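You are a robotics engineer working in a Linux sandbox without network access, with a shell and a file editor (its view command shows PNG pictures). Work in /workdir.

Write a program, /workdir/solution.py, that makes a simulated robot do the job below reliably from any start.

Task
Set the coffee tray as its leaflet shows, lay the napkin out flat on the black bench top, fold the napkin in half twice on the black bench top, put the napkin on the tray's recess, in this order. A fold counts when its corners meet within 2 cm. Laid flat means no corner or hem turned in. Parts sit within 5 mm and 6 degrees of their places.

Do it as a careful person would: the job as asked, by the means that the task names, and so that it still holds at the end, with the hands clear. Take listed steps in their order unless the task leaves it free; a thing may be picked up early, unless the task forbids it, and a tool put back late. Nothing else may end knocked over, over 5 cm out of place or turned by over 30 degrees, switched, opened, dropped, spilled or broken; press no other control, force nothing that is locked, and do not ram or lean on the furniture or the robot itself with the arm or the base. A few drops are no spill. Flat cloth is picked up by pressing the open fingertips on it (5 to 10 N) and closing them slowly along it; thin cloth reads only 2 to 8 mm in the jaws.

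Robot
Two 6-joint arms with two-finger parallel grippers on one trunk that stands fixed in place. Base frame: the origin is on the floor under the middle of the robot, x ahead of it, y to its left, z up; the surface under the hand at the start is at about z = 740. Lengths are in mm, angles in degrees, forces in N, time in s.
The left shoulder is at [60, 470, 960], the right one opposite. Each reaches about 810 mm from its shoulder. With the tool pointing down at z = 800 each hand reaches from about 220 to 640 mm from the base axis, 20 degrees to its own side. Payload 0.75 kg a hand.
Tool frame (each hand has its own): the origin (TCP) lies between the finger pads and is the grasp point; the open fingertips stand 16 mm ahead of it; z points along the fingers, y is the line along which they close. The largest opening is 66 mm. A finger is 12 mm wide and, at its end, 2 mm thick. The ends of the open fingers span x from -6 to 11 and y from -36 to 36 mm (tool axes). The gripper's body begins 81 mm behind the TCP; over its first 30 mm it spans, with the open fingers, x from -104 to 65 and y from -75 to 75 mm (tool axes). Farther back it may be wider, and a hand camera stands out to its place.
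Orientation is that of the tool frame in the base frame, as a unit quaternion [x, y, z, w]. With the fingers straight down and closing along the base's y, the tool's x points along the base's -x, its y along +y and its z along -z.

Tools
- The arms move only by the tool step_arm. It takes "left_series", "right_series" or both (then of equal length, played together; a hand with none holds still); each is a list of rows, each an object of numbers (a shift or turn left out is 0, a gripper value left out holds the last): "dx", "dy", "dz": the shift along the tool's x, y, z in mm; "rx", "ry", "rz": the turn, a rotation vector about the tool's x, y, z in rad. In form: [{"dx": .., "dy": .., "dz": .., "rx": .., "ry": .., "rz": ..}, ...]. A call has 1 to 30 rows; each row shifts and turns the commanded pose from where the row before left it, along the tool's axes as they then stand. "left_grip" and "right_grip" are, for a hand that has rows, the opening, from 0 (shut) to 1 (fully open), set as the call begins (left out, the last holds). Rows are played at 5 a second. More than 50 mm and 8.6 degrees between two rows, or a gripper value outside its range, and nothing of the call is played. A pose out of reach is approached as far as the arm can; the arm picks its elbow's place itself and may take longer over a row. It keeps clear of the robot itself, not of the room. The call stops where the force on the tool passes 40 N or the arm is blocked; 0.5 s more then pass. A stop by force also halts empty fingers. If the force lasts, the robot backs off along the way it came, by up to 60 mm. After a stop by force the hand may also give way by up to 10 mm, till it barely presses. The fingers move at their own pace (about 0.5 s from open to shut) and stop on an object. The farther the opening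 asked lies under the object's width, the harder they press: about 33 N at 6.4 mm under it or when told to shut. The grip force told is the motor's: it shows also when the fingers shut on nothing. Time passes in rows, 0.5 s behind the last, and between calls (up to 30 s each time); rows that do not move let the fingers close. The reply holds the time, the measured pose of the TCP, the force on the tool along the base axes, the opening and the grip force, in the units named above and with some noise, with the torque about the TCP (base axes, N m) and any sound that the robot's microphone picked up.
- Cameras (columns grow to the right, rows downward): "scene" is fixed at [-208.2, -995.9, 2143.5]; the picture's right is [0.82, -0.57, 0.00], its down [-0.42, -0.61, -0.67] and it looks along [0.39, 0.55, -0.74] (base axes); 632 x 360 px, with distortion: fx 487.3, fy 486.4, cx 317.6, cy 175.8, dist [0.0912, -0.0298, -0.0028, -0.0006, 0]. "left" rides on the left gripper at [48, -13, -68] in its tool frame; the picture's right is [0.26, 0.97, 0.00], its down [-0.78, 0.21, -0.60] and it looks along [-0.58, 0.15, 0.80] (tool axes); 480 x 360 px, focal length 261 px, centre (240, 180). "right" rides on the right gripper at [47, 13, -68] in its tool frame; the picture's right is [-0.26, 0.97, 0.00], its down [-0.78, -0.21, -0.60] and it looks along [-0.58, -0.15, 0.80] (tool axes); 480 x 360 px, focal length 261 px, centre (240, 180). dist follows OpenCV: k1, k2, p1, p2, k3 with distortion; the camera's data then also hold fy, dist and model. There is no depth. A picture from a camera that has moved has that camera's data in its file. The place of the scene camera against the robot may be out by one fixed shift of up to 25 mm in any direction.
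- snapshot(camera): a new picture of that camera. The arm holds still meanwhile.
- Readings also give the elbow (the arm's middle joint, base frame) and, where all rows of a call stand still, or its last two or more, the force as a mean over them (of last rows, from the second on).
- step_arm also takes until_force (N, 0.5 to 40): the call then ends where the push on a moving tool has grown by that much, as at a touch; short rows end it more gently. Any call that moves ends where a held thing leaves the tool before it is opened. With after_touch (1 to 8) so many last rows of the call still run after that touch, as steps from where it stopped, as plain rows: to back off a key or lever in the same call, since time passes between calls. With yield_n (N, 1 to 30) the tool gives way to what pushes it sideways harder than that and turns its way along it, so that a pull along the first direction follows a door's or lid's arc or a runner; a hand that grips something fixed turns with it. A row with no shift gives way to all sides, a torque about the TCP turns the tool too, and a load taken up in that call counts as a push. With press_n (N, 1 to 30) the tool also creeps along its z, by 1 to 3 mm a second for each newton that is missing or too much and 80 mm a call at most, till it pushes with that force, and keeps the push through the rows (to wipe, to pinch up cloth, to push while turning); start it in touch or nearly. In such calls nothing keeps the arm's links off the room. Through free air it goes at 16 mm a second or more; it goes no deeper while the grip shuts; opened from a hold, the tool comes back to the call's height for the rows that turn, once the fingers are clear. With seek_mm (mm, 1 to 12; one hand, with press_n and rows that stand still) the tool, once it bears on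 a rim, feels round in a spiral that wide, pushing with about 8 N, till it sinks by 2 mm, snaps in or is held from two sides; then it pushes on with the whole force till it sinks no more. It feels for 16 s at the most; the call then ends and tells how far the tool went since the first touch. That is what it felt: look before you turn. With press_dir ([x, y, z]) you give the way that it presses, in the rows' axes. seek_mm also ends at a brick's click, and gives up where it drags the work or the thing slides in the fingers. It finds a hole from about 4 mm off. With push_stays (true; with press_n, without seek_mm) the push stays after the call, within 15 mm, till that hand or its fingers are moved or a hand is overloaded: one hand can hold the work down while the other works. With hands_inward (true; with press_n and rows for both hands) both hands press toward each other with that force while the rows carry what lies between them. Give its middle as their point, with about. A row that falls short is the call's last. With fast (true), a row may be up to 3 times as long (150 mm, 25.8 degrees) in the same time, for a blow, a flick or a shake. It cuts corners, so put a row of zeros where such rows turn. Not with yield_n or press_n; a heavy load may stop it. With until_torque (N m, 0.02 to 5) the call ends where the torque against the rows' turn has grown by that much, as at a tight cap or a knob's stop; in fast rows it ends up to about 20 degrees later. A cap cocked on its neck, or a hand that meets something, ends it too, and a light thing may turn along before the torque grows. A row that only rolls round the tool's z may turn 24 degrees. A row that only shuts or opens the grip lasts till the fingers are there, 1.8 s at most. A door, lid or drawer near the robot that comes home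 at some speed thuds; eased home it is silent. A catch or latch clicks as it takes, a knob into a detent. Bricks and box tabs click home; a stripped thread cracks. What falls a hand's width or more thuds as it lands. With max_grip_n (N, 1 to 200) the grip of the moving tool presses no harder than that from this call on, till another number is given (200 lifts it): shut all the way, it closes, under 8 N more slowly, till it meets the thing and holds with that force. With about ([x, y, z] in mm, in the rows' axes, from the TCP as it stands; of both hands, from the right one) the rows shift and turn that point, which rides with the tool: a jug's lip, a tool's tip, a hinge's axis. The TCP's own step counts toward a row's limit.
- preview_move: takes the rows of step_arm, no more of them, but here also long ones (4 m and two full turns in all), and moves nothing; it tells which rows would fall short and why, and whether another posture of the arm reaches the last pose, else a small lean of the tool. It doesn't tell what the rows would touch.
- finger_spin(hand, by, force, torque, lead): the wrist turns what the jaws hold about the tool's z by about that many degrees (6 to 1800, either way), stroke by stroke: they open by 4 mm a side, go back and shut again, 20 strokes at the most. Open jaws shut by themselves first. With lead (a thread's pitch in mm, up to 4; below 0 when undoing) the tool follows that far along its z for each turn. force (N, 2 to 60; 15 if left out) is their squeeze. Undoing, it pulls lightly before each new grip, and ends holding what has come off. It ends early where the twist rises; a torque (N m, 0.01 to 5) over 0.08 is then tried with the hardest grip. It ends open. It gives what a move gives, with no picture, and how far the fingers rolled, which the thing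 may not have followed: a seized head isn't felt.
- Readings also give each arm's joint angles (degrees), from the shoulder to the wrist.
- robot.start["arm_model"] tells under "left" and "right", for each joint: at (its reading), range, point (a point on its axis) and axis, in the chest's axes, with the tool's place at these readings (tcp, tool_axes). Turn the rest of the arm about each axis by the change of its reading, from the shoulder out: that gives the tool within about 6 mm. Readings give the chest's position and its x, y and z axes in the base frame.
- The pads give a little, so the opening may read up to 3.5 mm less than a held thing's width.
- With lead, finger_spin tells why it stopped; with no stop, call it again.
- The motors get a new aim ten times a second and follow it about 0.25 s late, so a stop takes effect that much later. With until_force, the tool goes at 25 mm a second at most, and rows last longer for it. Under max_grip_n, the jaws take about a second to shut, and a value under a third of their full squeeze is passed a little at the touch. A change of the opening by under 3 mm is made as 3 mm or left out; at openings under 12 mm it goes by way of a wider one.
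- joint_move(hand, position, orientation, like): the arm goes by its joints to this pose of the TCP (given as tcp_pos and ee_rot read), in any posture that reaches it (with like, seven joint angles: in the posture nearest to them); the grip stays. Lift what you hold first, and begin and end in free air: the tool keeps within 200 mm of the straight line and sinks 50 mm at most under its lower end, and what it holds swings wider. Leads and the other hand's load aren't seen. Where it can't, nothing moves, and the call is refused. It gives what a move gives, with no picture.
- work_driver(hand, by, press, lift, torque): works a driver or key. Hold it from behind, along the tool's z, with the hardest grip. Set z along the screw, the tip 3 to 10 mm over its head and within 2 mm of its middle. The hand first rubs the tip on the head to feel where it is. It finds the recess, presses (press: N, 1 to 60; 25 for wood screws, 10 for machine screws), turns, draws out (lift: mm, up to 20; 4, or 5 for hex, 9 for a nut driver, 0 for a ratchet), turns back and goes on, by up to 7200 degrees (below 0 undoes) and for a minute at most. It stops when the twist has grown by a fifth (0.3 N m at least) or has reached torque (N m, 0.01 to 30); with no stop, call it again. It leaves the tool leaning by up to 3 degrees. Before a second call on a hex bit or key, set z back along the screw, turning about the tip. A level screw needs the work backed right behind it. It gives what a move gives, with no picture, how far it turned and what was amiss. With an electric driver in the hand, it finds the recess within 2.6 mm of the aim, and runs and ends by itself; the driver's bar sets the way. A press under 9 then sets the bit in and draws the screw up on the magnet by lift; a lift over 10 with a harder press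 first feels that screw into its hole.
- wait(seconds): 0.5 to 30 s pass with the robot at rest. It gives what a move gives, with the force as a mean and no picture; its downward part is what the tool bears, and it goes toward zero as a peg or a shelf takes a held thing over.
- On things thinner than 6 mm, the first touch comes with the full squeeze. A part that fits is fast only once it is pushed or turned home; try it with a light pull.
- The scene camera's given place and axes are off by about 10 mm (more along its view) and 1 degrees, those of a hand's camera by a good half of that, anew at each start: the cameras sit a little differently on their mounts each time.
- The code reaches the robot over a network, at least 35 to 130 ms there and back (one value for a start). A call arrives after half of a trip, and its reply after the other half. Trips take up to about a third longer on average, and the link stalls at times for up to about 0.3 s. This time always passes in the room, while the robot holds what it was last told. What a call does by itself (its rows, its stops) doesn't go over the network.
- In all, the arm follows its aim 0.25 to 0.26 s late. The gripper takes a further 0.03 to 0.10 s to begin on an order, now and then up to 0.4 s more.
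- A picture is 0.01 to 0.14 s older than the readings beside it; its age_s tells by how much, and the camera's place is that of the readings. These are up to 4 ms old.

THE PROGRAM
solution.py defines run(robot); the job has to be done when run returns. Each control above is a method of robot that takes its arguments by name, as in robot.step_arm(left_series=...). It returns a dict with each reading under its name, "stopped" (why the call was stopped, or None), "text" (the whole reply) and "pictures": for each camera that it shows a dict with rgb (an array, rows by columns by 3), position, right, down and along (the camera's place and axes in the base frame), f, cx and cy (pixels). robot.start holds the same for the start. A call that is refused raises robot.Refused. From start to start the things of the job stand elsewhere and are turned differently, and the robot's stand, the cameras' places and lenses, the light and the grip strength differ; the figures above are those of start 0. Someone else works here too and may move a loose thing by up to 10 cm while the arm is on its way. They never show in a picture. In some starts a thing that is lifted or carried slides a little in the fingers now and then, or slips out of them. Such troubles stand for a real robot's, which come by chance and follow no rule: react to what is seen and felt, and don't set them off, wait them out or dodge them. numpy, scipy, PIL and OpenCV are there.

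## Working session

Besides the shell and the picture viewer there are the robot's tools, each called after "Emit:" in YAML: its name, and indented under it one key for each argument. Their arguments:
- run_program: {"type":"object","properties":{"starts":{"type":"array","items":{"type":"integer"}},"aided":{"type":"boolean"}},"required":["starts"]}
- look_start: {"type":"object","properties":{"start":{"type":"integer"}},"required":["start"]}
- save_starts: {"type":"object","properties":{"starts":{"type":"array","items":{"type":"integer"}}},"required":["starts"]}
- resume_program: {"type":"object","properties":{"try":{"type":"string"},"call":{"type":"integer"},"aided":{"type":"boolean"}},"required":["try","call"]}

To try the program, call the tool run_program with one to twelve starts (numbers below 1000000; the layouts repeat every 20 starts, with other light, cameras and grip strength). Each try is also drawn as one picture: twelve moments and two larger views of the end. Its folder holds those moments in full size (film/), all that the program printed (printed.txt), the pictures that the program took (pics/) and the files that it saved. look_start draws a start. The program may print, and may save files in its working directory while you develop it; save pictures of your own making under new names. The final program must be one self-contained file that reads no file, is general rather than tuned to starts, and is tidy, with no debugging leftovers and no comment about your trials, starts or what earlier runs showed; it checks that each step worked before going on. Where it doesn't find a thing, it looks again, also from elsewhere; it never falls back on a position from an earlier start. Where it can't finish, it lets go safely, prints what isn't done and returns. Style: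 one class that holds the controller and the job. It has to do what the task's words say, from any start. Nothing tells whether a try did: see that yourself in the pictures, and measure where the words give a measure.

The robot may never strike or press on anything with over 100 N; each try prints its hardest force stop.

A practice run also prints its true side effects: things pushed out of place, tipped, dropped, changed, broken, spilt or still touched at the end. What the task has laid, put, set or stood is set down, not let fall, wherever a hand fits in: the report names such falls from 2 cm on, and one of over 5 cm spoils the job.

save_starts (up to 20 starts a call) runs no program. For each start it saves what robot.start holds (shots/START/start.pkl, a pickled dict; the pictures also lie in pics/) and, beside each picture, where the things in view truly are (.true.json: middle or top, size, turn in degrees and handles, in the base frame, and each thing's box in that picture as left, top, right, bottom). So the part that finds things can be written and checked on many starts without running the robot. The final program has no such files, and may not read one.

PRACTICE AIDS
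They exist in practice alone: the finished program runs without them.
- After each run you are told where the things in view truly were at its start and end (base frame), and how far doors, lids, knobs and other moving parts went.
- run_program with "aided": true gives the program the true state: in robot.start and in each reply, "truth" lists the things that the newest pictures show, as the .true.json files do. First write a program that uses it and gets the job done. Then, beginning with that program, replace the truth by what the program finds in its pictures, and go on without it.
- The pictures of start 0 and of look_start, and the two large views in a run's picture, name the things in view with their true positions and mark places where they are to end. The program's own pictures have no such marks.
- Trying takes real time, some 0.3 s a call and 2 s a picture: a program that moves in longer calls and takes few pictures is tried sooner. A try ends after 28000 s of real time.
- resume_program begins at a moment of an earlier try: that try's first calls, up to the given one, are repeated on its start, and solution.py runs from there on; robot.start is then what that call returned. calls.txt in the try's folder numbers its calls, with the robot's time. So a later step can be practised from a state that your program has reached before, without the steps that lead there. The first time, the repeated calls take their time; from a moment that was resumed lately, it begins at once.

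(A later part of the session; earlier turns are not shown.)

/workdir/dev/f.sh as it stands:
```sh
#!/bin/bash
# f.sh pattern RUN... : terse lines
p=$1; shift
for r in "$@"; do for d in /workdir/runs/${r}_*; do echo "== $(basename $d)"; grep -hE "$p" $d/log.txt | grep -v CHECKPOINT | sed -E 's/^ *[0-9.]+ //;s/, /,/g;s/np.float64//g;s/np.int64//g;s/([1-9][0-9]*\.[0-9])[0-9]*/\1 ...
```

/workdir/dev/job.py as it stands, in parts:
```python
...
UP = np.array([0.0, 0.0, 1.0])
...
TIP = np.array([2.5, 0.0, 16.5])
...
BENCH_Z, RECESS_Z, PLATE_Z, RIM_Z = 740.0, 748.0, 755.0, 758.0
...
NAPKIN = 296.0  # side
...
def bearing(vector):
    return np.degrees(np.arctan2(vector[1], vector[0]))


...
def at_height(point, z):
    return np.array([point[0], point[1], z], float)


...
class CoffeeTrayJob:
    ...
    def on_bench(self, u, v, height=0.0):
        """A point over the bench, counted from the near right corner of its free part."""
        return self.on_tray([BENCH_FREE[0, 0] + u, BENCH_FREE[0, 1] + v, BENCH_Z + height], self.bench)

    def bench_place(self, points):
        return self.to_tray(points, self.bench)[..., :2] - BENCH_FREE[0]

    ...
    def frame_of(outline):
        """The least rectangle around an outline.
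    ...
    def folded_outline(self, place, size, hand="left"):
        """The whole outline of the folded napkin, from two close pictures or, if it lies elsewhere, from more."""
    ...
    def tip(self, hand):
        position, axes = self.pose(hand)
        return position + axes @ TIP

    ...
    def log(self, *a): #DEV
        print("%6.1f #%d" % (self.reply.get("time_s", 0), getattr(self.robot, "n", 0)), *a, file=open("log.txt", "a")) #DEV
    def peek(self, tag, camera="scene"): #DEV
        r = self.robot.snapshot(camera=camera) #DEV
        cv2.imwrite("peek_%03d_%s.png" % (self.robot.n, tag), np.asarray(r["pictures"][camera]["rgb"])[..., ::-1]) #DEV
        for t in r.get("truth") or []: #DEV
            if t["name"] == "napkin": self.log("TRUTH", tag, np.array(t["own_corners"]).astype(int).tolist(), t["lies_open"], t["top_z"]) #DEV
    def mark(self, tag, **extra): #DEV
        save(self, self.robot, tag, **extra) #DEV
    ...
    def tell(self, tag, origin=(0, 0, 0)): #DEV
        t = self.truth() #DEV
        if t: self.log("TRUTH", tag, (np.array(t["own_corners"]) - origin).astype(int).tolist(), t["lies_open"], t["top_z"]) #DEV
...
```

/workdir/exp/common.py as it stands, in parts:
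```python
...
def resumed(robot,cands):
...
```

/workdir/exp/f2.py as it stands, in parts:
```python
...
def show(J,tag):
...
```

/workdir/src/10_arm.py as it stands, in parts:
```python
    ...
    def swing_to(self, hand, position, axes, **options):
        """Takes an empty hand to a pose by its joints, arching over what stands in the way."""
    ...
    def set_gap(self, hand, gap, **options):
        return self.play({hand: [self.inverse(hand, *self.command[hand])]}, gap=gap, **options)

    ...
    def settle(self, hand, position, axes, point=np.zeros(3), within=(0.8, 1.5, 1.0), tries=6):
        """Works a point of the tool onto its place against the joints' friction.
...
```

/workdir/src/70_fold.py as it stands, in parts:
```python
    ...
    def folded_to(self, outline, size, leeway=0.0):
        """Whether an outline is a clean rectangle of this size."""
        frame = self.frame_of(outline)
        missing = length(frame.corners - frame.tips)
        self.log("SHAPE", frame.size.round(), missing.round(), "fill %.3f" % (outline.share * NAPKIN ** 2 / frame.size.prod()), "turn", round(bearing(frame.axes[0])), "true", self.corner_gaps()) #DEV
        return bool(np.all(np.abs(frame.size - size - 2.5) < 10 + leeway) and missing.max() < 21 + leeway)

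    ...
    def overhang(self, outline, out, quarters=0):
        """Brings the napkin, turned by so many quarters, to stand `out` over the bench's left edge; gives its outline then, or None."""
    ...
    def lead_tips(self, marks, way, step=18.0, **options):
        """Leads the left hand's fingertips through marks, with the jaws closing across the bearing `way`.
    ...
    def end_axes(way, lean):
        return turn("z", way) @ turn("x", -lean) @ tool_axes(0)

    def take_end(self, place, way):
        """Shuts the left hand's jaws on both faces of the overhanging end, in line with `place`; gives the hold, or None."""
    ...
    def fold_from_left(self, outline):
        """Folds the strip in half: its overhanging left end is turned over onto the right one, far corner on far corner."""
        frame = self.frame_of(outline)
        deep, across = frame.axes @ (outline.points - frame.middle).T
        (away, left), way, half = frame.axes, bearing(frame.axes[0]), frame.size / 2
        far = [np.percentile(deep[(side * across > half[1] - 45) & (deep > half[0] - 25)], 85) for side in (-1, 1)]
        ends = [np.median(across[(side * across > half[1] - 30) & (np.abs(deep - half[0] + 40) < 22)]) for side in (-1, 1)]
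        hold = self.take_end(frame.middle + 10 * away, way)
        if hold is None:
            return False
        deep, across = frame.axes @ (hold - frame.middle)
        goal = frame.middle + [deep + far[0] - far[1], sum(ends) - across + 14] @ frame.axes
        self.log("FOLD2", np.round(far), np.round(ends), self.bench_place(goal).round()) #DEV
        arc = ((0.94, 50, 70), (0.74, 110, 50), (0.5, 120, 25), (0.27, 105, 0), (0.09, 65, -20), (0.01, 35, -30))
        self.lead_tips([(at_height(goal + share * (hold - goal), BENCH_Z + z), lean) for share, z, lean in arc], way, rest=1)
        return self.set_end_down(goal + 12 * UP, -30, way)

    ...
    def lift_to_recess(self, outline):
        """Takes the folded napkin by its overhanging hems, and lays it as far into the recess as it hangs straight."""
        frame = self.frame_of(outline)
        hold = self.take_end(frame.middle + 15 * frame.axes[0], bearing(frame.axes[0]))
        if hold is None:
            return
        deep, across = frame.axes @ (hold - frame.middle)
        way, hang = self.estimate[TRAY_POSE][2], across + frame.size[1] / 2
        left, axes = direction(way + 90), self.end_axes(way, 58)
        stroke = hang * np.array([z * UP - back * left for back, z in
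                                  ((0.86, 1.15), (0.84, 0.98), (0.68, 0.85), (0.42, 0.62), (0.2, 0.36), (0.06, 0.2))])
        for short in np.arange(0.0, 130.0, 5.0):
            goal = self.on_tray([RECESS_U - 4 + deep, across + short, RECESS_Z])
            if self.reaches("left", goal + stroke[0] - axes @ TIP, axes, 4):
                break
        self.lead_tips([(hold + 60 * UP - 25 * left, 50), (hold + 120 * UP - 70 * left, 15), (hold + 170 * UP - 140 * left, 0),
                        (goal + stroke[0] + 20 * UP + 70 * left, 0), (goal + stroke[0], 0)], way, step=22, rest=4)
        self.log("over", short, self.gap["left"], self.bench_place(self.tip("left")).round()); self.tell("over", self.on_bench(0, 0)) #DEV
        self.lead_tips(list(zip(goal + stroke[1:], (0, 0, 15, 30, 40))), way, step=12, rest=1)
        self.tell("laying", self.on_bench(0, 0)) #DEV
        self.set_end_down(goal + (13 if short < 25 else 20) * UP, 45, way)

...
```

```bash
cd /workdir; for s in 0 3 4 6 7 10 11; do echo "== $s"; awk '/faults/{last=prev} /TRUTH survey/{prev=$0} /MIDLINE/{print last; on=1} on&&/TRUTH (held|hang|down|folded|end|over|laying)|MIDLINE|SHAPE/{print} /kite/{on=0}' runs/112_start$s/log.txt | sed -E 's/^ *[0-9.]+ //;s/, /,/g;s/TRUTH //;s/fill.*true//' | awk '$2!="SHAPE"' | cut -c1-120; done
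```

```text
== 0
#227 survey 0.97 [[272,369,11],[302,81,3],[11,50,1],[-12,336,1]] 0.97 751.0
#240 MIDLINE [[151.0,54.0],[154.0,290.0]]
#255 held [[277,323,9],[270,29,3],[14,27,1],[19,319,1]] 0.87 755.0
#256 hang [[279,311,33],[256,30,24],[249,27,21],[267,312,38]] 0.09 918.0
#257 down [[172,313,15],[174,21,4],[170,20,1],[170,312,5]] 0.48 766.0
#266 folded [[172,312,15],[174,21,4],[170,20,1],[170,311,6]] 0.51 755.0
#279 folded [[174,410,10],[174,117,4],[171,115,1],[171,408,2]] 0.51 753.0
#283 end [[174,408,15],[174,117,4],[171,115,1],[171,408,5]] 0.51 755.0
#287 down [[171,119,10],[173,117,5],[171,115,1],[169,127,14]] 0.25 764.0
#293 folded [[175,119,2],[174,117,1],[171,115,1],[171,126,7]] 0.25 759.0
#305 folded [[177,409,0],[179,408,-1],[182,405,-1],[170,406,5]] 0.25 756.0
#317 folded [[176,415,-8],[178,414,-9],[180,410,-9],[168,414,-2]] 0.25 754.0
#321 end [[176,417,3],[178,416,1],[180,412,-5],[170,415,9]] 0.25 754.0
#323 over [[193,-148,163],[198,-146,160],[200,-147,153],[191,-157,170]] 0.11 911.0
#324 laying [[198,-46,39],[195,-44,19],[196,-39,19],[193,-52,45]] 0.21 787.0
#327 down [[192,-37,25],[197,-40,21],[194,-33,13],[188,-42,32]] 0.22 775.0
#334 folded [[194,-33,11],[198,-36,10],[196,-33,10],[186,-34,15]] 0.23 773.0
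== 3
#119 survey 0.97 [[371,316,1],[364,34,9],[85,11,1],[77,296,3]] 0.96 749.0
#131 MIDLINE [[151.0,57.0],[164.0,282.0]]
#146 held [[288,316,1],[258,34,9],[13,26,1],[35,317,2]] 0.85 764.0
#147 hang [[286,318,44],[262,43,40],[255,24,28],[232,308,33]] 0.1 920.0
#148 down [[158,322,1],[156,39,10],[160,13,1],[162,308,1]] 0.48 766.0
#157 folded [[159,321,1],[156,39,10],[160,13,1],[162,308,1]] 0.51 754.0
#170 folded [[160,412,-1],[155,130,10],[160,105,1],[164,399,0]] 0.51 754.0
#174 end [[160,411,1],[155,130,10],[160,105,1],[164,398,0]] 0.51 754.0
#177 down [[163,113,19],[155,131,9],[159,106,1],[169,128,14]] 0.26 762.0
#183 folded [[166,111,14],[156,130,9],[159,106,1],[171,127,14]] 0.26 759.0
#196 folded [[165,409,11],[145,399,7],[171,401,-1],[149,414,10]] 0.27 757.0
#201 end [[164,405,17],[146,397,9],[171,401,0],[148,411,16]] 0.27 758.0
#203 over [[195,-129,171],[176,-135,162],[198,-121,152],[178,-123,174]] 0.12 914.0
#204 laying [[198,-21,44],[178,-28,36],[193,-4,23],[180,-22,52]] 0.24 792.0
#206 down [[196,-13,41],[176,-20,33],[195,0,24],[178,-13,49]] 0.25 789.0
#213 folded [[194,-4,32],[176,-9,28],[196,0,23],[177,-1,36]] 0.26 776.0
#225 folded [[196,-48,19],[177,-52,16],[199,-45,9],[179,-44,19]] 0.26 765.0
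== 4
#104 survey 0.96 [[337,290,1],[312,6,6],[22,18,1],[46,302,6]] 0.96 748.0
#105 MIDLINE [[171.0,40.0],[182.0,272.0]]
#121 held [[319,295,1],[294,7,6],[40,14,1],[64,304,6]] 0.86 764.0
#122 hang [[269,315,29],[270,31,37],[261,25,29],[227,297,33]] 0.09 917.0
#123 down [[178,310,1],[172,24,9],[172,15,1],[155,293,0]] 0.49 764.0
#132 folded [[179,310,1],[171,24,9],[172,15,1],[155,293,0]] 0.5 753.0
#146 folded [[176,410,-3],[172,124,9],[173,115,1],[158,396,-10]] 0.5 754.0
#151 end [[176,410,1],[172,124,9],[173,115,1],[157,397,-9]] 0.5 754.0
#154 down [[172,119,18],[170,124,8],[171,116,1],[158,140,22]] 0.26 770.0
#160 folded [[176,116,2],[172,123,2],[172,116,1],[159,130,14]] 0.27 764.0
#172 folded [[179,410,-2],[172,407,-1],[179,405,-6],[163,396,13]] 0.26 764.0
#176 end [[179,411,3],[172,408,3],[179,407,-5],[162,395,15]] 0.26 764.0
#178 over [[201,-161,173],[194,-162,171],[197,-148,165],[186,-180,166]] 0.1 914.0
#179 laying [[202,-47,38],[196,-52,37],[193,-37,21],[187,-70,41]] 0.24 783.0
#182 down [[202,-40,28],[194,-42,25],[196,-34,12],[187,-63,33]] 0.24 773.0
#189 folded [[204,-39,15],[198,-40,14],[200,-34,9],[186,-55,28]] 0.26 770.0
== 6
#82 survey 0.98 [[321,53,5],[26,58,3],[32,345,1],[323,350,1]] 0.97 749.0
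#95 MIDLINE [[152.0,53.0],[165.0,287.0]]
#107 held [[264,21,3],[17,38,3],[35,331,1],[286,317,1]] 0.85 761.0
#108 hang [[271,23,43],[223,35,25],[247,323,29],[259,316,33]] 0.11 916.0
#109 down [[151,13,7],[169,26,1],[166,320,7],[169,310,4]] 0.48 763.0
#118 folded [[152,13,6],[169,26,1],[165,318,7],[168,308,4]] 0.52 757.0
#131 folded [[153,108,5],[170,121,1],[165,416,3],[168,405,1]] 0.52 758.0
#135 end [[153,108,5],[170,121,1],[165,415,4],[169,404,4]] 0.52 758.0
#138 down [[153,108,6],[170,121,1],[163,118,20],[164,120,5]] 0.27 766.0
#144 folded [[154,107,3],[170,121,1],[164,114,4],[166,119,1]] 0.27 758.0
#157 folded [[175,400,3],[160,413,-8],[166,411,4],[162,412,1]] 0.26 758.0
#170 folded [[175,406,2],[159,417,-12],[166,417,0],[162,418,-3]] 0.26 758.0
#174 end [[175,405,5],[157,421,-5],[166,416,9],[162,418,5]] 0.26 758.0
#176 over [[201,-158,158],[184,-146,168],[193,-160,173],[188,-154,170]] 0.11 914.0
#177 laying [[199,-46,27],[181,-35,34],[196,-51,44],[190,-47,42]] 0.25 787.0
#180 down [[200,-42,17],[179,-28,16],[196,-45,33],[190,-39,28]] 0.25 776.0
#187 folded [[202,-40,10],[187,-25,9],[193,-36,13],[191,-34,10]] 0.27 770.0
== 7
#252 survey 0.96 [[21,386,9],[312,387,1],[305,93,8],[21,101,1]] 0.97 752.0
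#253 MIDLINE [[164.0,128.0],[172.0,360.0]]
#265 held [[44,396,8],[278,383,1],[277,92,7],[34,104,1]] 0.81 760.0
#266 hang [[238,319,38],[249,305,54],[258,22,47],[236,28,36]] 0.11 920.0
#267 down [[156,317,1],[150,305,2],[151,15,8],[160,24,3]] 0.44 769.0
#276 folded [[164,313,1],[157,301,2],[153,14,10],[160,22,3]] 0.5 755.0
#288 folded [[162,408,-8],[156,399,1],[156,109,10],[163,117,4]] 0.49 753.0
#292 end [[160,409,-6],[156,399,2],[156,109,10],[163,117,4]] 0.49 753.0
#294 down [[164,131,30],[153,128,20],[156,109,9],[163,116,3]] 0.25 770.0
#300 folded [[160,123,25],[155,123,17],[156,107,7],[164,116,2]] 0.25 765.0
#313 folded [[159,401,23],[159,395,16],[176,396,6],[167,403,2]] 0.25 764.0
#325 folded [[156,412,21],[156,406,15],[173,408,3],[163,414,-2]] 0.26 764.0
#329 end [[154,411,23],[156,406,16],[173,408,5],[162,415,2]] 0.26 764.0
#331 over [[188,-135,177],[188,-136,168],[200,-127,160],[191,-122,162]] 0.12 917.0
#332 laying [[189,-31,49],[189,-31,40],[201,-18,32],[190,-12,34]] 0.24 789.0
#334 down [[189,-24,46],[189,-25,38],[201,-12,29],[190,-6,30]] 0.25 786.0
#341 folded [[183,-15,35],[185,-18,30],[202,-11,24],[190,-3,27]] 0.26 775.0
#354 folded [[185,-52,31],[187,-54,26],[203,-46,17],[193,-34,11]] 0.27 771.0
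== 10
#149 survey 0.97 [[66,16,1],[15,295,9],[296,352,6],[352,66,4]] 0.96 753.0
#150 MIDLINE [[211.0,64.0],[168.0,291.0]]
#165 held [[85,14,1],[31,298,8],[281,349,6],[334,62,4]] 0.87 761.0
#166 hang [[233,34,30],[250,316,34],[271,315,33],[251,32,43]] 0.1 919.0
#167 down [[143,18,1],[164,310,1],[167,313,7],[152,24,6]] 0.46 766.0
#176 folded [[142,18,1],[163,309,1],[166,312,7],[153,24,7]] 0.5 757.0
#189 folded [[149,122,1],[154,413,-8],[158,419,5],[160,130,7]] 0.5 757.0
#193 end [[149,122,1],[154,414,-4],[158,418,3],[160,130,7]] 0.5 756.0
#195 down [[150,122,1],[152,140,25],[140,123,2],[161,128,1]] 0.27 772.0
#201 folded [[149,122,1],[155,134,16],[155,124,6],[161,128,1]] 0.27 766.0
#213 folded [[166,401,1],[152,408,16],[163,408,6],[160,413,1]] 0.25 766.0
#217 end [[166,402,1],[150,405,21],[166,407,7],[159,413,1]] 0.25 765.0
#219 over [[200,-128,157],[188,-130,174],[200,-127,168],[194,-120,166]] 0.11 914.0
#220 laying [[125,-6,22],[184,-33,54],[203,-18,36],[148,-3,20]] 0.23 794.0
#223 down [[120,-4,20],[183,-23,48],[199,-9,28],[142,0,22]] 0.23 788.0
#230 folded [[119,-6,19],[188,-6,29],[200,-6,17],[139,-2,21]] 0.24 772.0
#243 folded [[128,-34,12],[193,-50,27],[198,-51,11],[158,-36,9]] 0.24 769.0
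== 11
#81 survey 0.98 [[45,1,1],[20,290,3],[308,324,1],[338,32,1]] 0.98 747.0
#93 MIDLINE [[155.0,53.0],[159.0,285.0]]
#105 held [[20,22,1],[30,316,3],[283,319,1],[279,24,1]] 0.88 762.0
#106 hang [[245,22,30],[240,312,34],[263,320,32],[271,28,34]] 0.1 918.0
#107 down [[138,22,1],[172,307,1],[173,315,1],[173,24,1]] 0.48 768.0
#116 folded [[139,22,1],[171,307,1],[173,315,1],[174,25,1]] 0.51 755.0
```

```bash
cd /workdir; W=150 dev/f.sh "lower|TRUTH view|TRUTH down|corner |present" 112 | sed -n '/start13/,/start2/p' | tail -32 | head -16
```

```text
#149 present [ 1. -4.  0.] 0 0.97
#164 present [ 0. -4.  0.] 0 0.97
#175 present [ 0. -4.  0.] 0 0.97
#186 present [ 1. -4.  0.] 0 0.97
#197 present [ 0. -4.  0.] 0 0.97
#208 present [ 0. -3.  0.] 0 0.97
#223 present [ 1. -3.  0.] 0 0.97
#234 present [ 0. -3.  0.] 0 0.97
#245 present [ 0. -3.  0.] 0 0.97
#256 present [ 1. -3.  0.] 0 0.97
#267 present [ 1. -4.  0.] 0 0.97
#282 present [ 1. -4.  0.] 0 0.97
#293 present [ 1. -4.  0.] 0 0.97
#304 present [ 1. -4.  0.] 0 0.97
#316 present [ 1. -4.  0.] 0 0.97
#327 present [ 1. -4.  0.] 0 0.97
```

```bash
cd /workdir; ls runs/112_start11/pics | sed -n '1,400p' | tr '\n' ' ' | cut -c1-900; echo; ls runs/112_start11/*folded*; cat dev/m.py
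```

```text
000_left.json 000_left.png 000_right.json 000_right.png 000_scene.json 000_scene.png 006_left.json 006_left.png 008_left.json 008_left.png 023_right.json 023_right.png 025_right.json 025_right.png 047_left.json 047_left.png 049_left.json 049_left.png 052_left.json 052_left.png 084_left.json 084_left.png 086_left.json 086_left.png 098_left.json 098_left.png 100_left.json 100_left.png 111_left.json 111_left.png 113_left.json 113_left.png 139_left.json 139_left.png 141_left.json 141_left.png 143_left.json 143_left.png 146_left.json 146_left.png 158_right.json 158_right.png 160_right.json 160_right.png 182_left.json 182_left.png 184_left.json 184_left.png 186_left.json 186_left.png 198_left.json 198_left.png 210_left.json 210_left.png 241_left.json 241_left.png 243_left.json 243_left.png 

runs/112_start11/map_116_folded.png
"m.py cols scale RUN pattern : montage of the maps and peeks of a run"
import sys,glob,re,cv2,numpy as np
cols,scale,run,pat=int(sys.argv[1]),float(sys.argv[2]),sys.argv[3],sys.argv[4]
F=[f for d in sorted(glob.glob('/workdir/runs/%s*'%run)) for f in sorted(glob.glob(d+'/map_*')+glob.glob(d+'/peek_*')+glob.glob(d+'/air_*'),key=lambda m:int(re.search(r'_(\d+)_',m.split('/')[-1])[1])) if re.search(pat,f.split('/')[-1])]
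ims=[]
for f in F:
    im=cv2.imread(f); im=(im[0:450,40:520] if im.shape[1]<600 else im[0:450,0:480] if im[:,100].mean()>im[:,560].mean() else im[0:450,220:700]) if 'map_' in f else im; c=np.zeros((450 if any('map_' in g for g in F) else 360,480,3),np.uint8)
    if im.shape[1]>480: im=im[:,76:556]
    c[:im.shape[0],:im.shape[1]]=im; c=cv2.resize(c,None,fx=scale,fy=scale,interpolation=cv2.INTER_AREA); cv2.putText(c,f.split('start')[1][:-4].replace('/map','').replace('/peek',''),(2,c.shape[0]-4),0,.4,(0,255,255)); ims.append(c)
ims+=[0*ims[0]]*(-len(ims)%cols)
cv2.imwrite('/tmp/m.png',np.vstack([np.hstack(ims[k:k+cols]) for k in range(0,len(ims),cols)]))
```

```bash
cd /workdir; python3 - <<'E'
import cv2,numpy as np,glob
def last(run,k):
    F=sorted(glob.glob('runs/%s/pics/*.png'%run)); return F[k]
F=['runs/112_start11/pics/139_left.png',last('112_start10',-3),last('112_start7',-1),last('112_start4',-1)]
import os
print(F); print(sorted(os.listdir('runs/112_start10/pics'))[-14::2])
ims=[cv2.resize(cv2.imread(f),None,fx=1.5,fy=1.5,interpolation=cv2.INTER_CUBIC) for f in F]
cv2.imwrite('/tmp/m.png',np.vstack([np.hstack(ims[:2]),np.hstack(ims[2:])]))
E
```

```text
['runs/112_start11/pics/139_left.png', 'runs/112_start10/pics/289_left.png', 'runs/112_start7/pics/400_right.png', 'runs/112_start4/pics/226_right.png']
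['270_right.json', '281_right.json', '283_right.json', '287_left.json', '289_left.json', '291_left.json', '293_left.json']
```

View /tmp/m.png

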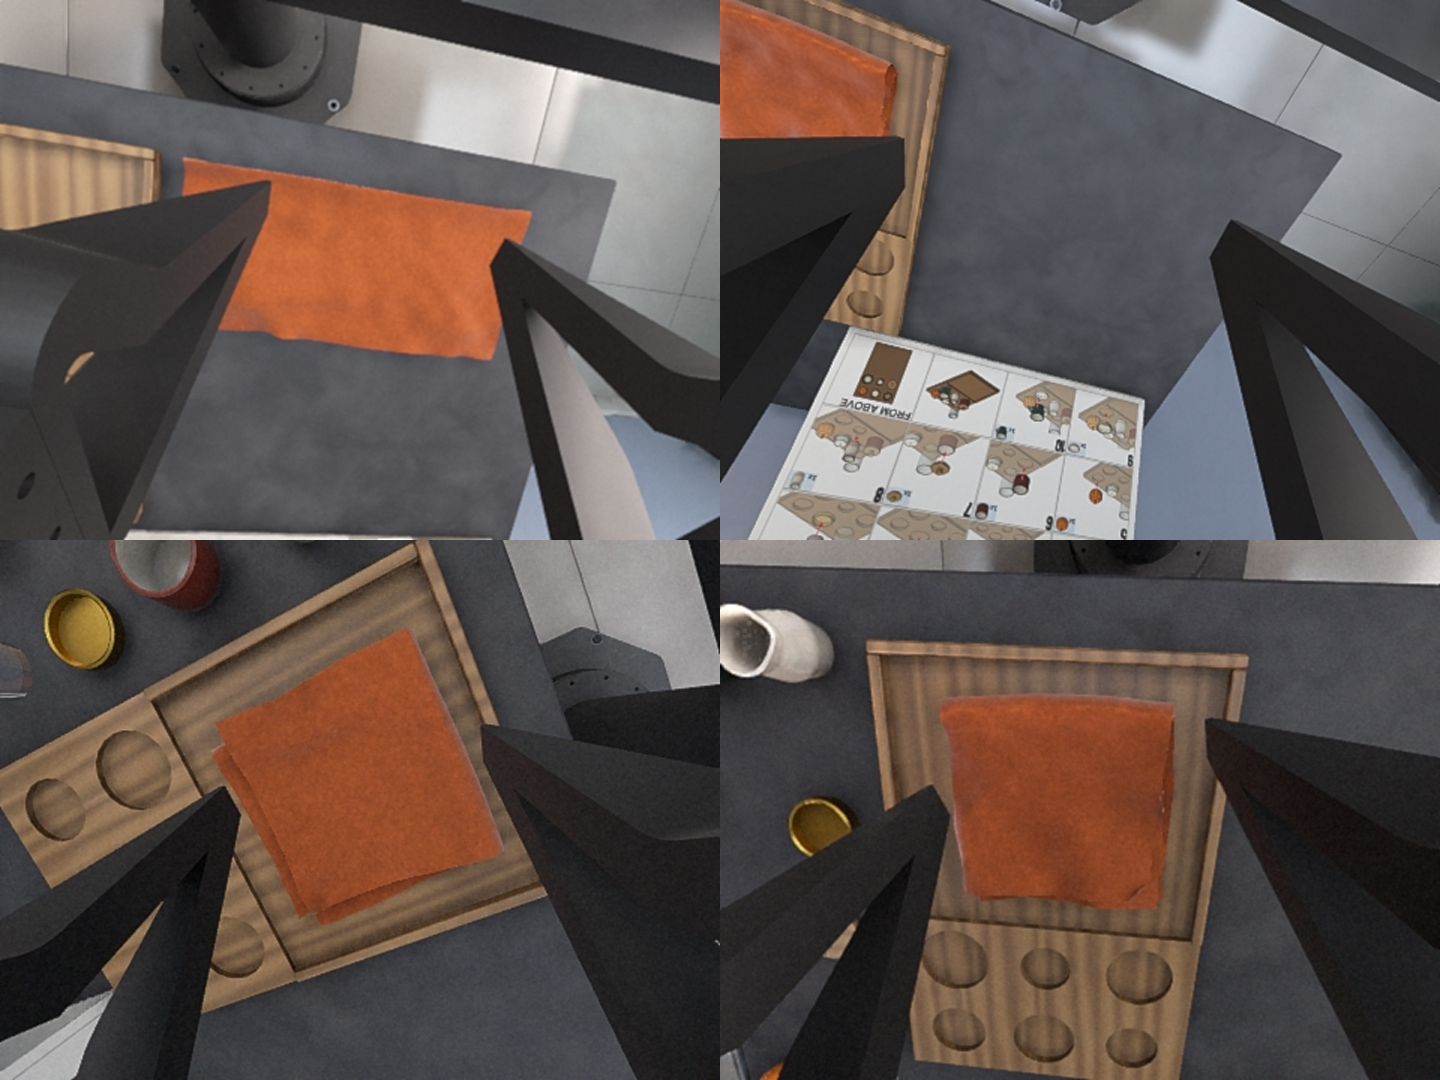

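```bash
cd /workdir; for r in $(ls runs | grep -E "^0(5[4-9]|[6-9][0-9])_"); do if grep -q " lower " runs/$r/log.txt 2>/dev/null; then echo "== $r"; grep -E " lower |TRUTH (down|folded|f1)|SHAPE" runs/$r/log.txt | sed -E 's/^ *[0-9.]+ //;s/, /,/g;s/TRUTH //;s/fill.*true//' | awk '/lower/{n=3} n>0{print; n--}' | cut -c1-110 | head -8; fi; done | head -90
```

```text
== 088_start0
#336 lower [[55.0,335.0],[52.0,58.0]] 276
#338 down [[42,339,1],[68,57,0],[55,59,1],[56,338,17]] 0.49 758.0
#351 folded [[36,336,1],[73,53,1],[51,54,1],[51,340,10]] 0.5 756.0
== 093_start0
#365 lower [[19.0,333.0],[26.0,45.0]] 289
#367 down [[16,61,19],[21,316,26],[9,335,1],[26,46,3]] 0.47 766.0
#380 folded [[22,48,11],[10,331,11],[7,330,3],[39,36,2]] 0.5 755.0
== 093_start1
#273 lower [[68.0,329.0],[31.0,53.0]] 279
#275 down [[56,76,0],[38,52,25],[76,324,2],[80,300,1]] 0.43 765.0
#288 folded [[54,74,1],[32,40,5],[67,318,12],[75,296,1]] 0.46 758.0
== 093_start5
#224 lower [[74.0,370.0],[50.0,82.0]] 289
#226 down [[76,369,1],[102,353,1],[51,80,20],[54,82,4]] 0.48 760.0
#239 folded [[79,371,1],[91,359,2],[52,77,8],[56,79,3]] 0.5 754.0
```

```bash
cd /workdir; cat exp/e2.py; W=120 dev/f.sh "soft|firm|MIDLINE|press " 112 | awk '/==/{print} /MIDLINE/{n=5} n>0{print; n--}' | grep -vE "MIDLINE" | cut -c1-100 | head -50
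```

```text
exec(open('/workdir/exp/common.py').read())
exec(open('/workdir/exp/f2.py').read().split('def run')[0].split('\n',1)[1])
def run(robot):
    import traceback
    J=resumed(robot,[('095_start7','f1_105'),('095_start2','f1_140'),('095_start12','f1_142')])
    v=variant(); print(v); P=dict(du=15,lean=45,out=34); P.update(eval('dict(%s)'%' '.join(v))); J.P=Record(**P)
    o=J.folded_outline(J.on_bench(105,170),NAPKIN); show(J,'strip'); J.folded_to(o,(148,296))
    o=J.overhang(o,26); show(J,'out')
    J.fold_from_left(o); show(J,'fold2')
    o=J.folded_outline(o.middle-74*J.frame_of(o).axes[1],148); J.folded_to(o,148); J.mark('f2')
    print(J.put_in_recess(o)); show(J,'end')
== 112_start0
#247 press right 47.6 [1.6 2.7 5.1] [-6.4,-9.7,12.9] 89 89 27
#253 press left 46.9 [1.4  0.54 2] [-0.6,-0.4,9.6] 89 89 0
#254 soft ('left',4.4) ('right',2)
#255 firm ('left',4.4) ('right',1.7)
== 112_start1
== 112_start10
#158 press right 46.5 [2.8 2 3.7] [7.9,8.8,11.5] 101 95 15
#163 press left 46.7 [ 0.69 -0.1   0.9 ] [1.3,0.1,11.4] 101 101 0
#164 soft ('left',5.1) ('right',6.1)
#165 firm ('left',5.1) ('right',6.1)
== 112_start11
#98 press right 47.3 [2 1.5 5.3] [3.3,3.2,8.1] 89 89 30
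#103 press left 46.9 [ 0.21 -1  2.4] [-0.6,0,14.7] 89 89 0
#104 soft ('left',2) ('right',2)
#105 firm ('left',2) ('right',1.7)
== 112_start13
== 112_start2
== 112_start3
#139 press right 46.8 [-0.04 -0.71  1.6] [-8.5,-11,15.2] 87 87 0
#144 press left 46.8 [-0.26  0.94  1.6] [-0.7,-0.1,9.2] 87 87 0
#145 soft ('left',4.3) ('right',5.8)
#146 firm ('left',4.3) ('right',5.2)
== 112_start4
#114 press right 46.9 [1 0.87 5.7] [3.2,4.4,13.3] 87 87 27
#119 press left 46.9 [0.46 0.84 2.2] [1.6,-1.5,13.2] 87 87 0
#120 soft ('left',11.9) ('right',7.7)
#121 firm ('left',4.5) ('right',7.7)
== 112_start5
== 112_start6
#100 press right 46.8 [1.5 1.3 5.5] [4.9,5.2,14.3] 87 87 24
#105 press left 47.2 [-0.06  0.47  1.6] [1.7,-1.1,15.3] 87 87 0
#106 soft ('left',11.5) ('right',4.3)
#107 firm ('left',4.3) ('right',4.3)
== 112_start7
#258 press right 46.8 [-0.45  0.66  4.1] [8.7,9.3,9.6] 88 88 21
#263 press left 46.6 [0.38 0.89 1.6] [-3.4,1.4,9.6] 88 88 0
#264 soft ('left',2.2) ('right',4.3)
#265 firm ('left',2.2) ('right',4.3)
== 112_start9
```

```bash
cd /workdir; cat exp/f2.py | head -8; python3 - <<'E'
p='/workdir/src/70_fold.py'; s=open(p).read()
s=s.replace("hold = self.take_end(frame.middle + 10 * away, way)","hold = self.take_end(frame.middle + (far[1] - self.P.in2) * away, way)")
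s=s.replace("sum(ends) - across + 14]","sum(ends) - across + 10]")
s=s.replace("frame.middle + 15 * frame.axes[0]","frame.middle + (frame.size[0] / 2 - self.P.in3) * frame.axes[0]")
open(p,'w').write(s)
E
cat > exp/probe.py <<'E'
def probe(J,o,offs,depth):
    "grip the overhanging far left corner at offsets from the far hem"
    f=J.frame_of(o); away,left=f.axes; way=bearing(away); axes=J.end_axes(way,76)
    deep,across=f.axes@(o.points-f.middle).T; half=f.size/2
    far=np.percentile(deep[(across>half[1]-45)&(deep>half[0]-25)],85); end=np.percentile(across[(deep>half[0]-45)&(across>half[1]-25)],85)
    J.log('PROBE corner',J.bench_place(f.middle+far*away+end*left).round(1)); J.tell('probe',J.on_bench(0,0))
    first=True
    for off in offs:
        hold=at_height(f.middle+(far+off)*away+(end-depth)*left,BENCH_Z+2)
        if first:
            J.swing_to('left',hold+75*left+85*UP,axes,gap=50); J.lead_tips([(hold+50*left,76),(hold+6*left,76)],way,gap=50,rest=2); first=False
        else: J.lead_tips([(hold,76)],way,gap=50,rest=2,step=5)
        J.settle('left',hold-axes@TIP,axes,TIP,within=(1.5,2.0,1.5),tries=2)
        at=J.bench_place(J.tip('left')).round(1); J.set_gap('left',0,max_grip_n=200); g=[J.gap['left']]
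        J.set_gap('left',0); g.append(J.gap['left'])
        J.log('PROBE',off,at,g,J.reply['left_gripper_force']); J.tell('probed',J.on_bench(0,0))
        J.set_gap('left',50)
    J.lead_tips([(hold+50*left,76),(hold+50*left+90*UP,76)],way)
E
cat > exp/e3.py <<'E'
exec(open('/workdir/exp/common.py').read())
exec(open('/workdir/exp/f2.py').read().split('def run')[0].split('\n',1)[1])
exec(open('/workdir/exp/probe.py').read())
def run(robot):
    J=resumed(robot,[('095_start7','f1_105'),('095_start2','f1_140'),('095_start12','f1_142')])
    J.P=Record(in2=35,in3=30); J.next_corner=None
    o=J.folded_outline(J.on_bench(105,170),NAPKIN); show(J,'strip'); J.folded_to(o,(148,296))
    o=J.overhang(o,26); show(J,'out')
    J.fold_from_left(o); show(J,'fold2')
    o=J.folded_outline(o.middle-74*J.frame_of(o).axes[1],148); J.folded_to(o,148); J.mark('f2')
    o=J.overhang(o,30,1); J.mark('out')
    probe(J,o,(-35,-12,-4,3,9),18)
    J.lift_to_recess(o); show(J,'end'); J.peek('end','left')
E
python3 dev/build.py exp/e3.py; DRY="095_start2 f1_140" timeout 300 python3 dev/dry.py 095_start2 140 2>&1 | tail -5
```

```text
exec(open('/workdir/exp/common.py').read())
def show(J,tag):
    t=J.truth()
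    if not t: J.log(tag,'no truth'); return
    C=np.array(t['own_corners'])-J.on_bench(0,0)
    if not hasattr(J,'order'):
        r=np.argsort(C[:,1]); R=sorted(r[:2],key=lambda k:C[k,2]); Lf=[next(j for j in r[2:] if (j-k)%2) for k in R]
        J.order=[R[0],R[1],Lf[1],Lf[0]]
UNDEFINED show in run
UNDEFINED show in run
UNDEFINED show in run
UNDEFINED probe in run
UNDEFINED show in run
    frame = self.frame_of(outline)
  File "/workdir/solution.py", line 1415, in frame_of
    axes = direction(wrap(cv2.minAreaRect(outline.points[:, :2].astype(np.float32))[2], 90) + np.array([0.0, 90.0]))
                                          ^^^^^^^^^^^^^^
AttributeError: 'NoneType' object has no attribute 'points'
```

Emit:
resume_program:
  try: "095_start2"
  call: 140
  aided: true

```text
start 2: the program ran to its end; ended at 417 s after 96 calls; force stops 0; side effects: none; picture: runs/113_start2/film.png
truly, at the start (base frame, mm): small water glass middle [723.0, -265.0, 776.0], turned 140.0 degrees; brass candle dish middle [681.0, -425.0, 746.0], turned 75.0 degrees; mini pumpkin middle [696.0, -350.0, 763.0], turned 99.0 degrees; red sugar pot middle [354.0, -461.0, 759.0], turned -77.0 degrees; little cream jug middle [536.0, -343.0, 766.0], turned 96.0 degrees; little saucer middle [430.0, -359.0, 748.0], turned 71.0 degrees; green coffee cup middle [300.0, -361.0, 765.0], turned -79.0 degrees; wooden sugar lid middle [494.0, -455.0, 753.0], turned -147.0 degrees; night light candle middle [602.0, -407.0, 751.0], turned 108.0 degrees; napkin middle [416.0, 140.0, 760.0], its own corners [[466.0, 237.0, 741.0], [413.0, 145.0, 741.0], [336.0, 71.0, 741.0], [308.0, 143.0, 741.0]], 22% lying open; black bench top top [545.0, -67.0, 740.0], turned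 90.0 degrees; tray's recess top [391.0, -172.0, 748.0], turned -90.0 degrees; oak coffee tray middle [460.0, -172.0, 749.0], turned -90.0 degrees; pin frog middle [315.0, -535.0, 750.0], turned -90.0 degrees; raffia spool middle [395.0, -535.0, 754.0], turned -90.0 degrees; stem tape middle [475.0, -535.0, 749.0], turned -90.0 degrees
truly, at the end (base frame, mm): small water glass middle [723.0, -265.0, 776.0], turned 140.0 degrees; brass candle dish middle [681.0, -425.0, 746.0], turned 75.0 degrees; mini pumpkin middle [696.0, -350.0, 763.0], turned 99.0 degrees; red sugar pot middle [354.0, -461.0, 759.0], turned -77.0 degrees; little cream jug middle [536.0, -343.0, 766.0], turned 96.0 degrees; little saucer middle [430.0, -359.0, 748.0], turned 71.0 degrees; green coffee cup middle [300.0, -361.0, 765.0], turned -79.0 degrees; wooden sugar lid middle [494.0, -455.0, 753.0], turned -147.0 degrees; night light candle middle [602.0, -407.0, 751.0], turned 108.0 degrees; napkin middle [405.0, -112.0, 759.0], its own corners [[453.0, -35.0, 758.0], [441.0, -32.0, 763.0], [452.0, -26.0, 757.0], [442.0, -28.0, 758.0]], 22% lying open; black bench top top [545.0, -67.0, 740.0], turned 90.0 degrees; tray's recess top [391.0, -172.0, 748.0], turned -90.0 degrees; oak coffee tray middle [460.0, -172.0, 749.0], turned -90.0 degrees; pin frog middle [315.0, -535.0, 750.0], turned -90.0 degrees; tray leaflet middle [739.0, 113.0, 873.0], turned -90.0 degrees; raffia spool middle [395.0, -535.0, 754.0], turned -90.0 degrees
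truly, parts that move: brown box inner wall turns from 90 (shut) to 0 (open) degrees: -0 at the start, -0 to -0 on the way, -0 at the end
('095_start2', 'f1_140') 0.7
strip     155  20  1 |  165  24  1 |  174 313  4 |  169 310  1 | top 15 gap 65.6 35.7 [11, 289, 7, 290] 294
out       158 119  1 |  168 123  1 |  176 412  1 |  171 408 -2 | top 16 gap 65.6 35.7 [11, 289, 7, 289] 294
fold2     157 119  1 |  167 123  1 |  169 111  1 |  162 120  5 | top 32 gap 24.0 35.7 [11, 12, 12, 6] 14
end       195  22 18 |  184  29 18 |  194  31 17 |  183  25 23 | top 42 gap 24.0 35.7 [13, 10, 14, 13] 14
```

```bash
cd /workdir; W=130 dev/f.sh "PROBE|TRUTH (probe|probed|down|over|laying|end)|end hold|SHAPE" 113; ls runs/113_start2/peek*
```

```text
== 113_start2
#4 SHAPE [150. 307.] [ 3. 19.  3.  3.] fill 0.94 turn -1 true [7,11,289,290,294,286]
#19 end hold 2 [144.  394.6] [1.6,1.5,0.1]
#19 TRUTH end [[158,119,1],[172,407,3],[176,409,11],[168,123,1]] 0.5 756
#22 TRUTH down [[157,120,1],[166,134,23],[165,122,22],[167,123,1]] 0.24 772
#28 SHAPE [158. 149.] [ 9. 12.  5.  3.] fill 0.91 turn -3 true [6,11,12,12,14,7]
#51 PROBE corner [180.5 413.2]
#51 TRUTH probe [[168,403,0],[166,407,4],[174,413,-8],[164,411,-4]] 0.26 767
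#57 PROBE -35 [146.7 392.7] [3.1,2.9] 32.5
#57 TRUTH probed [[169,404,0],[167,410,8],[177,416,8],[165,414,4]] 0.26 767
#63 PROBE -12 [170.2 394.8] [2.9,2.9] 33.2
#63 TRUTH probed [[169,405,4],[166,412,8],[176,417,8],[165,414,6]] 0.26 767
#68 PROBE -4 [177.9 393.9] [1.7,1.7] 33
#68 TRUTH probed [[169,406,5],[165,413,8],[176,417,8],[165,415,7]] 0.26 768
#74 PROBE 3 [184.6 394.9] [1.4,1.4] 32.8
#74 TRUTH probed [[169,409,0],[165,415,5],[176,419,6],[165,418,0]] 0.26 767
#79 PROBE 9 [191.5 395.4] [0,0] 25.6
#79 TRUTH probed [[169,407,-4],[165,413,-2],[175,416,-10],[164,415,-8]] 0.26 767
#85 end hold 2.9 [151.2 394. ] [2.4,0.6,-2.1]
#85 TRUTH end [[170,407,4],[166,413,10],[177,418,10],[165,415,6]] 0.26 767
#87 TRUTH over [[194,-94,159],[190,-91,166],[200,-85,168],[189,-86,164]] 0.11 908
#88 TRUTH laying [[197,7,39],[193,7,46],[203,12,49],[192,12,46]] 0.21 790
#93 TRUTH down [[195,13,37],[191,14,44],[201,19,47],[190,19,43]] 0.21 787
#96 TRUTH end [[453,-35,758],[441,-32,763],[452,-26,757],[442,-28,758]] 0.22 782
runs/113_start2/peek_096_end.png
```

```bash
cd /workdir; python3 -c "
import cv2,glob,numpy as np
a=cv2.imread(glob.glob('runs/113_start2/peek*')[0]); F=sorted(glob.glob('runs/113_start2/film/*'))
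print(F[-3:]); b=cv2.imread(F[-1]); b=cv2.resize(b,(int(b.shape[1]*360/b.shape[0]),360)); cv2.imwrite('/tmp/m.png',np.hstack([a,b]))"
```

```text
['runs/113_start2/film/09_384s.png', 'runs/113_start2/film/10_407s.png', 'runs/113_start2/film/11_417s.png']
```

View /tmp/m.png

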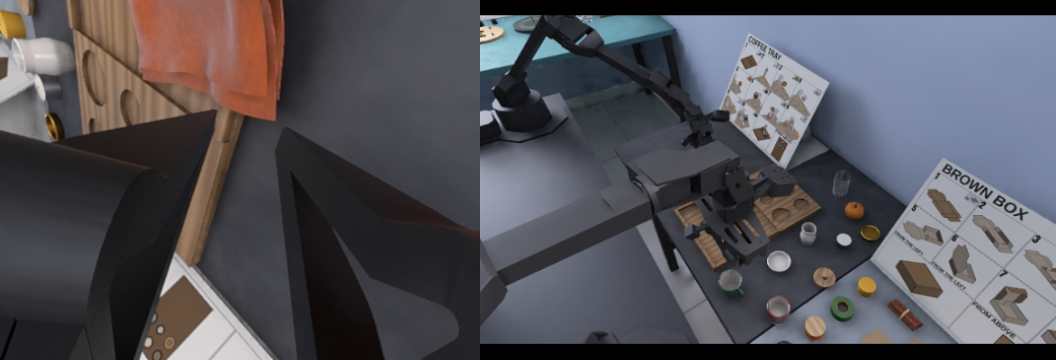

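```bash
cd /workdir; cat dev/cyc.py | head -20; python3 dev/cyc.py 112 2>&1 | cut -c1-170 | head -60; python3 dev/m.py 6 0.55 '112_start[1259]' 'survey'; ls runs/112_start{1,2,5,9}/map*survey* | wc -l
```

```text
"cyc.py RUN : for every flatten cycle the survey before, the holds map and the survey after"
import sys,glob,re,cv2,numpy as np
rows=[]
for d in sorted([d for a in sys.argv[1:] for d in glob.glob('/workdir/runs/%s*'%a)],key=lambda d:int(d.split('start')[1])):
    M=sorted(glob.glob(d+'/map_*'),key=lambda m:(int(re.search(r'map_(\d+)',m)[1]),'holds' in m)); txt=open(d+'/log.txt').read()
    S=[m for m in M if 'survey' in m]; num=lambda m:int(re.search(r'map_(\d+)',m)[1])
    for h in [m for m in M if 'holds' in m]:
        n=num(h); trio=[[m for m in S if num(m)<n][-1],h]+[m for m in S if num(m)>n][:1]; ims=[]
        for m in trio:
            im=cv2.imread(m); t=re.search(r'#%d TRUTH survey \S+ (\[\[.*?\]\])'%num(m),txt)
            if t:
                for k,c in enumerate(eval(t[1])): cv2.putText(im,str(k),(c[1]+90-5,c[0]+40+5),0,.6,(0,255,255) if c[2]<4 else (255,255,0),2)
            im=cv2.resize(im[10:470,50:510],None,fx=.52,fy=.52,interpolation=cv2.INTER_AREA); cv2.putText(im,d.split('start')[1]+' #%d'%num(m),(2,im.shape[0]-4),0,.4,(0,255,255)); ims.append(im)
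        ims+=[0*ims[0]]*(3-len(ims)); rows.append(np.hstack(ims+[np.full((ims[0].shape[0],6,3),255,np.uint8)]))
rows+=[0*rows[0]]*(-len(rows)%2)
cv2.imwrite('/tmp/m.png',np.vstack([np.hstack(rows[k:k+2]) for k in range(0,len(rows),2)]))
27
```

```bash
cd /workdir; python3 dev/cyc.py 112_start1 112_start2 112_start5 112_start9 112_start7 2>&1; python3 -c "
import cv2; im=cv2.imread('/tmp/m.png'); print(im.shape); h=im.shape[0]//239; cv2.imwrite('/tmp/m.png',im[:239*7])"
```

```text
(2380, 1446, 3)
```

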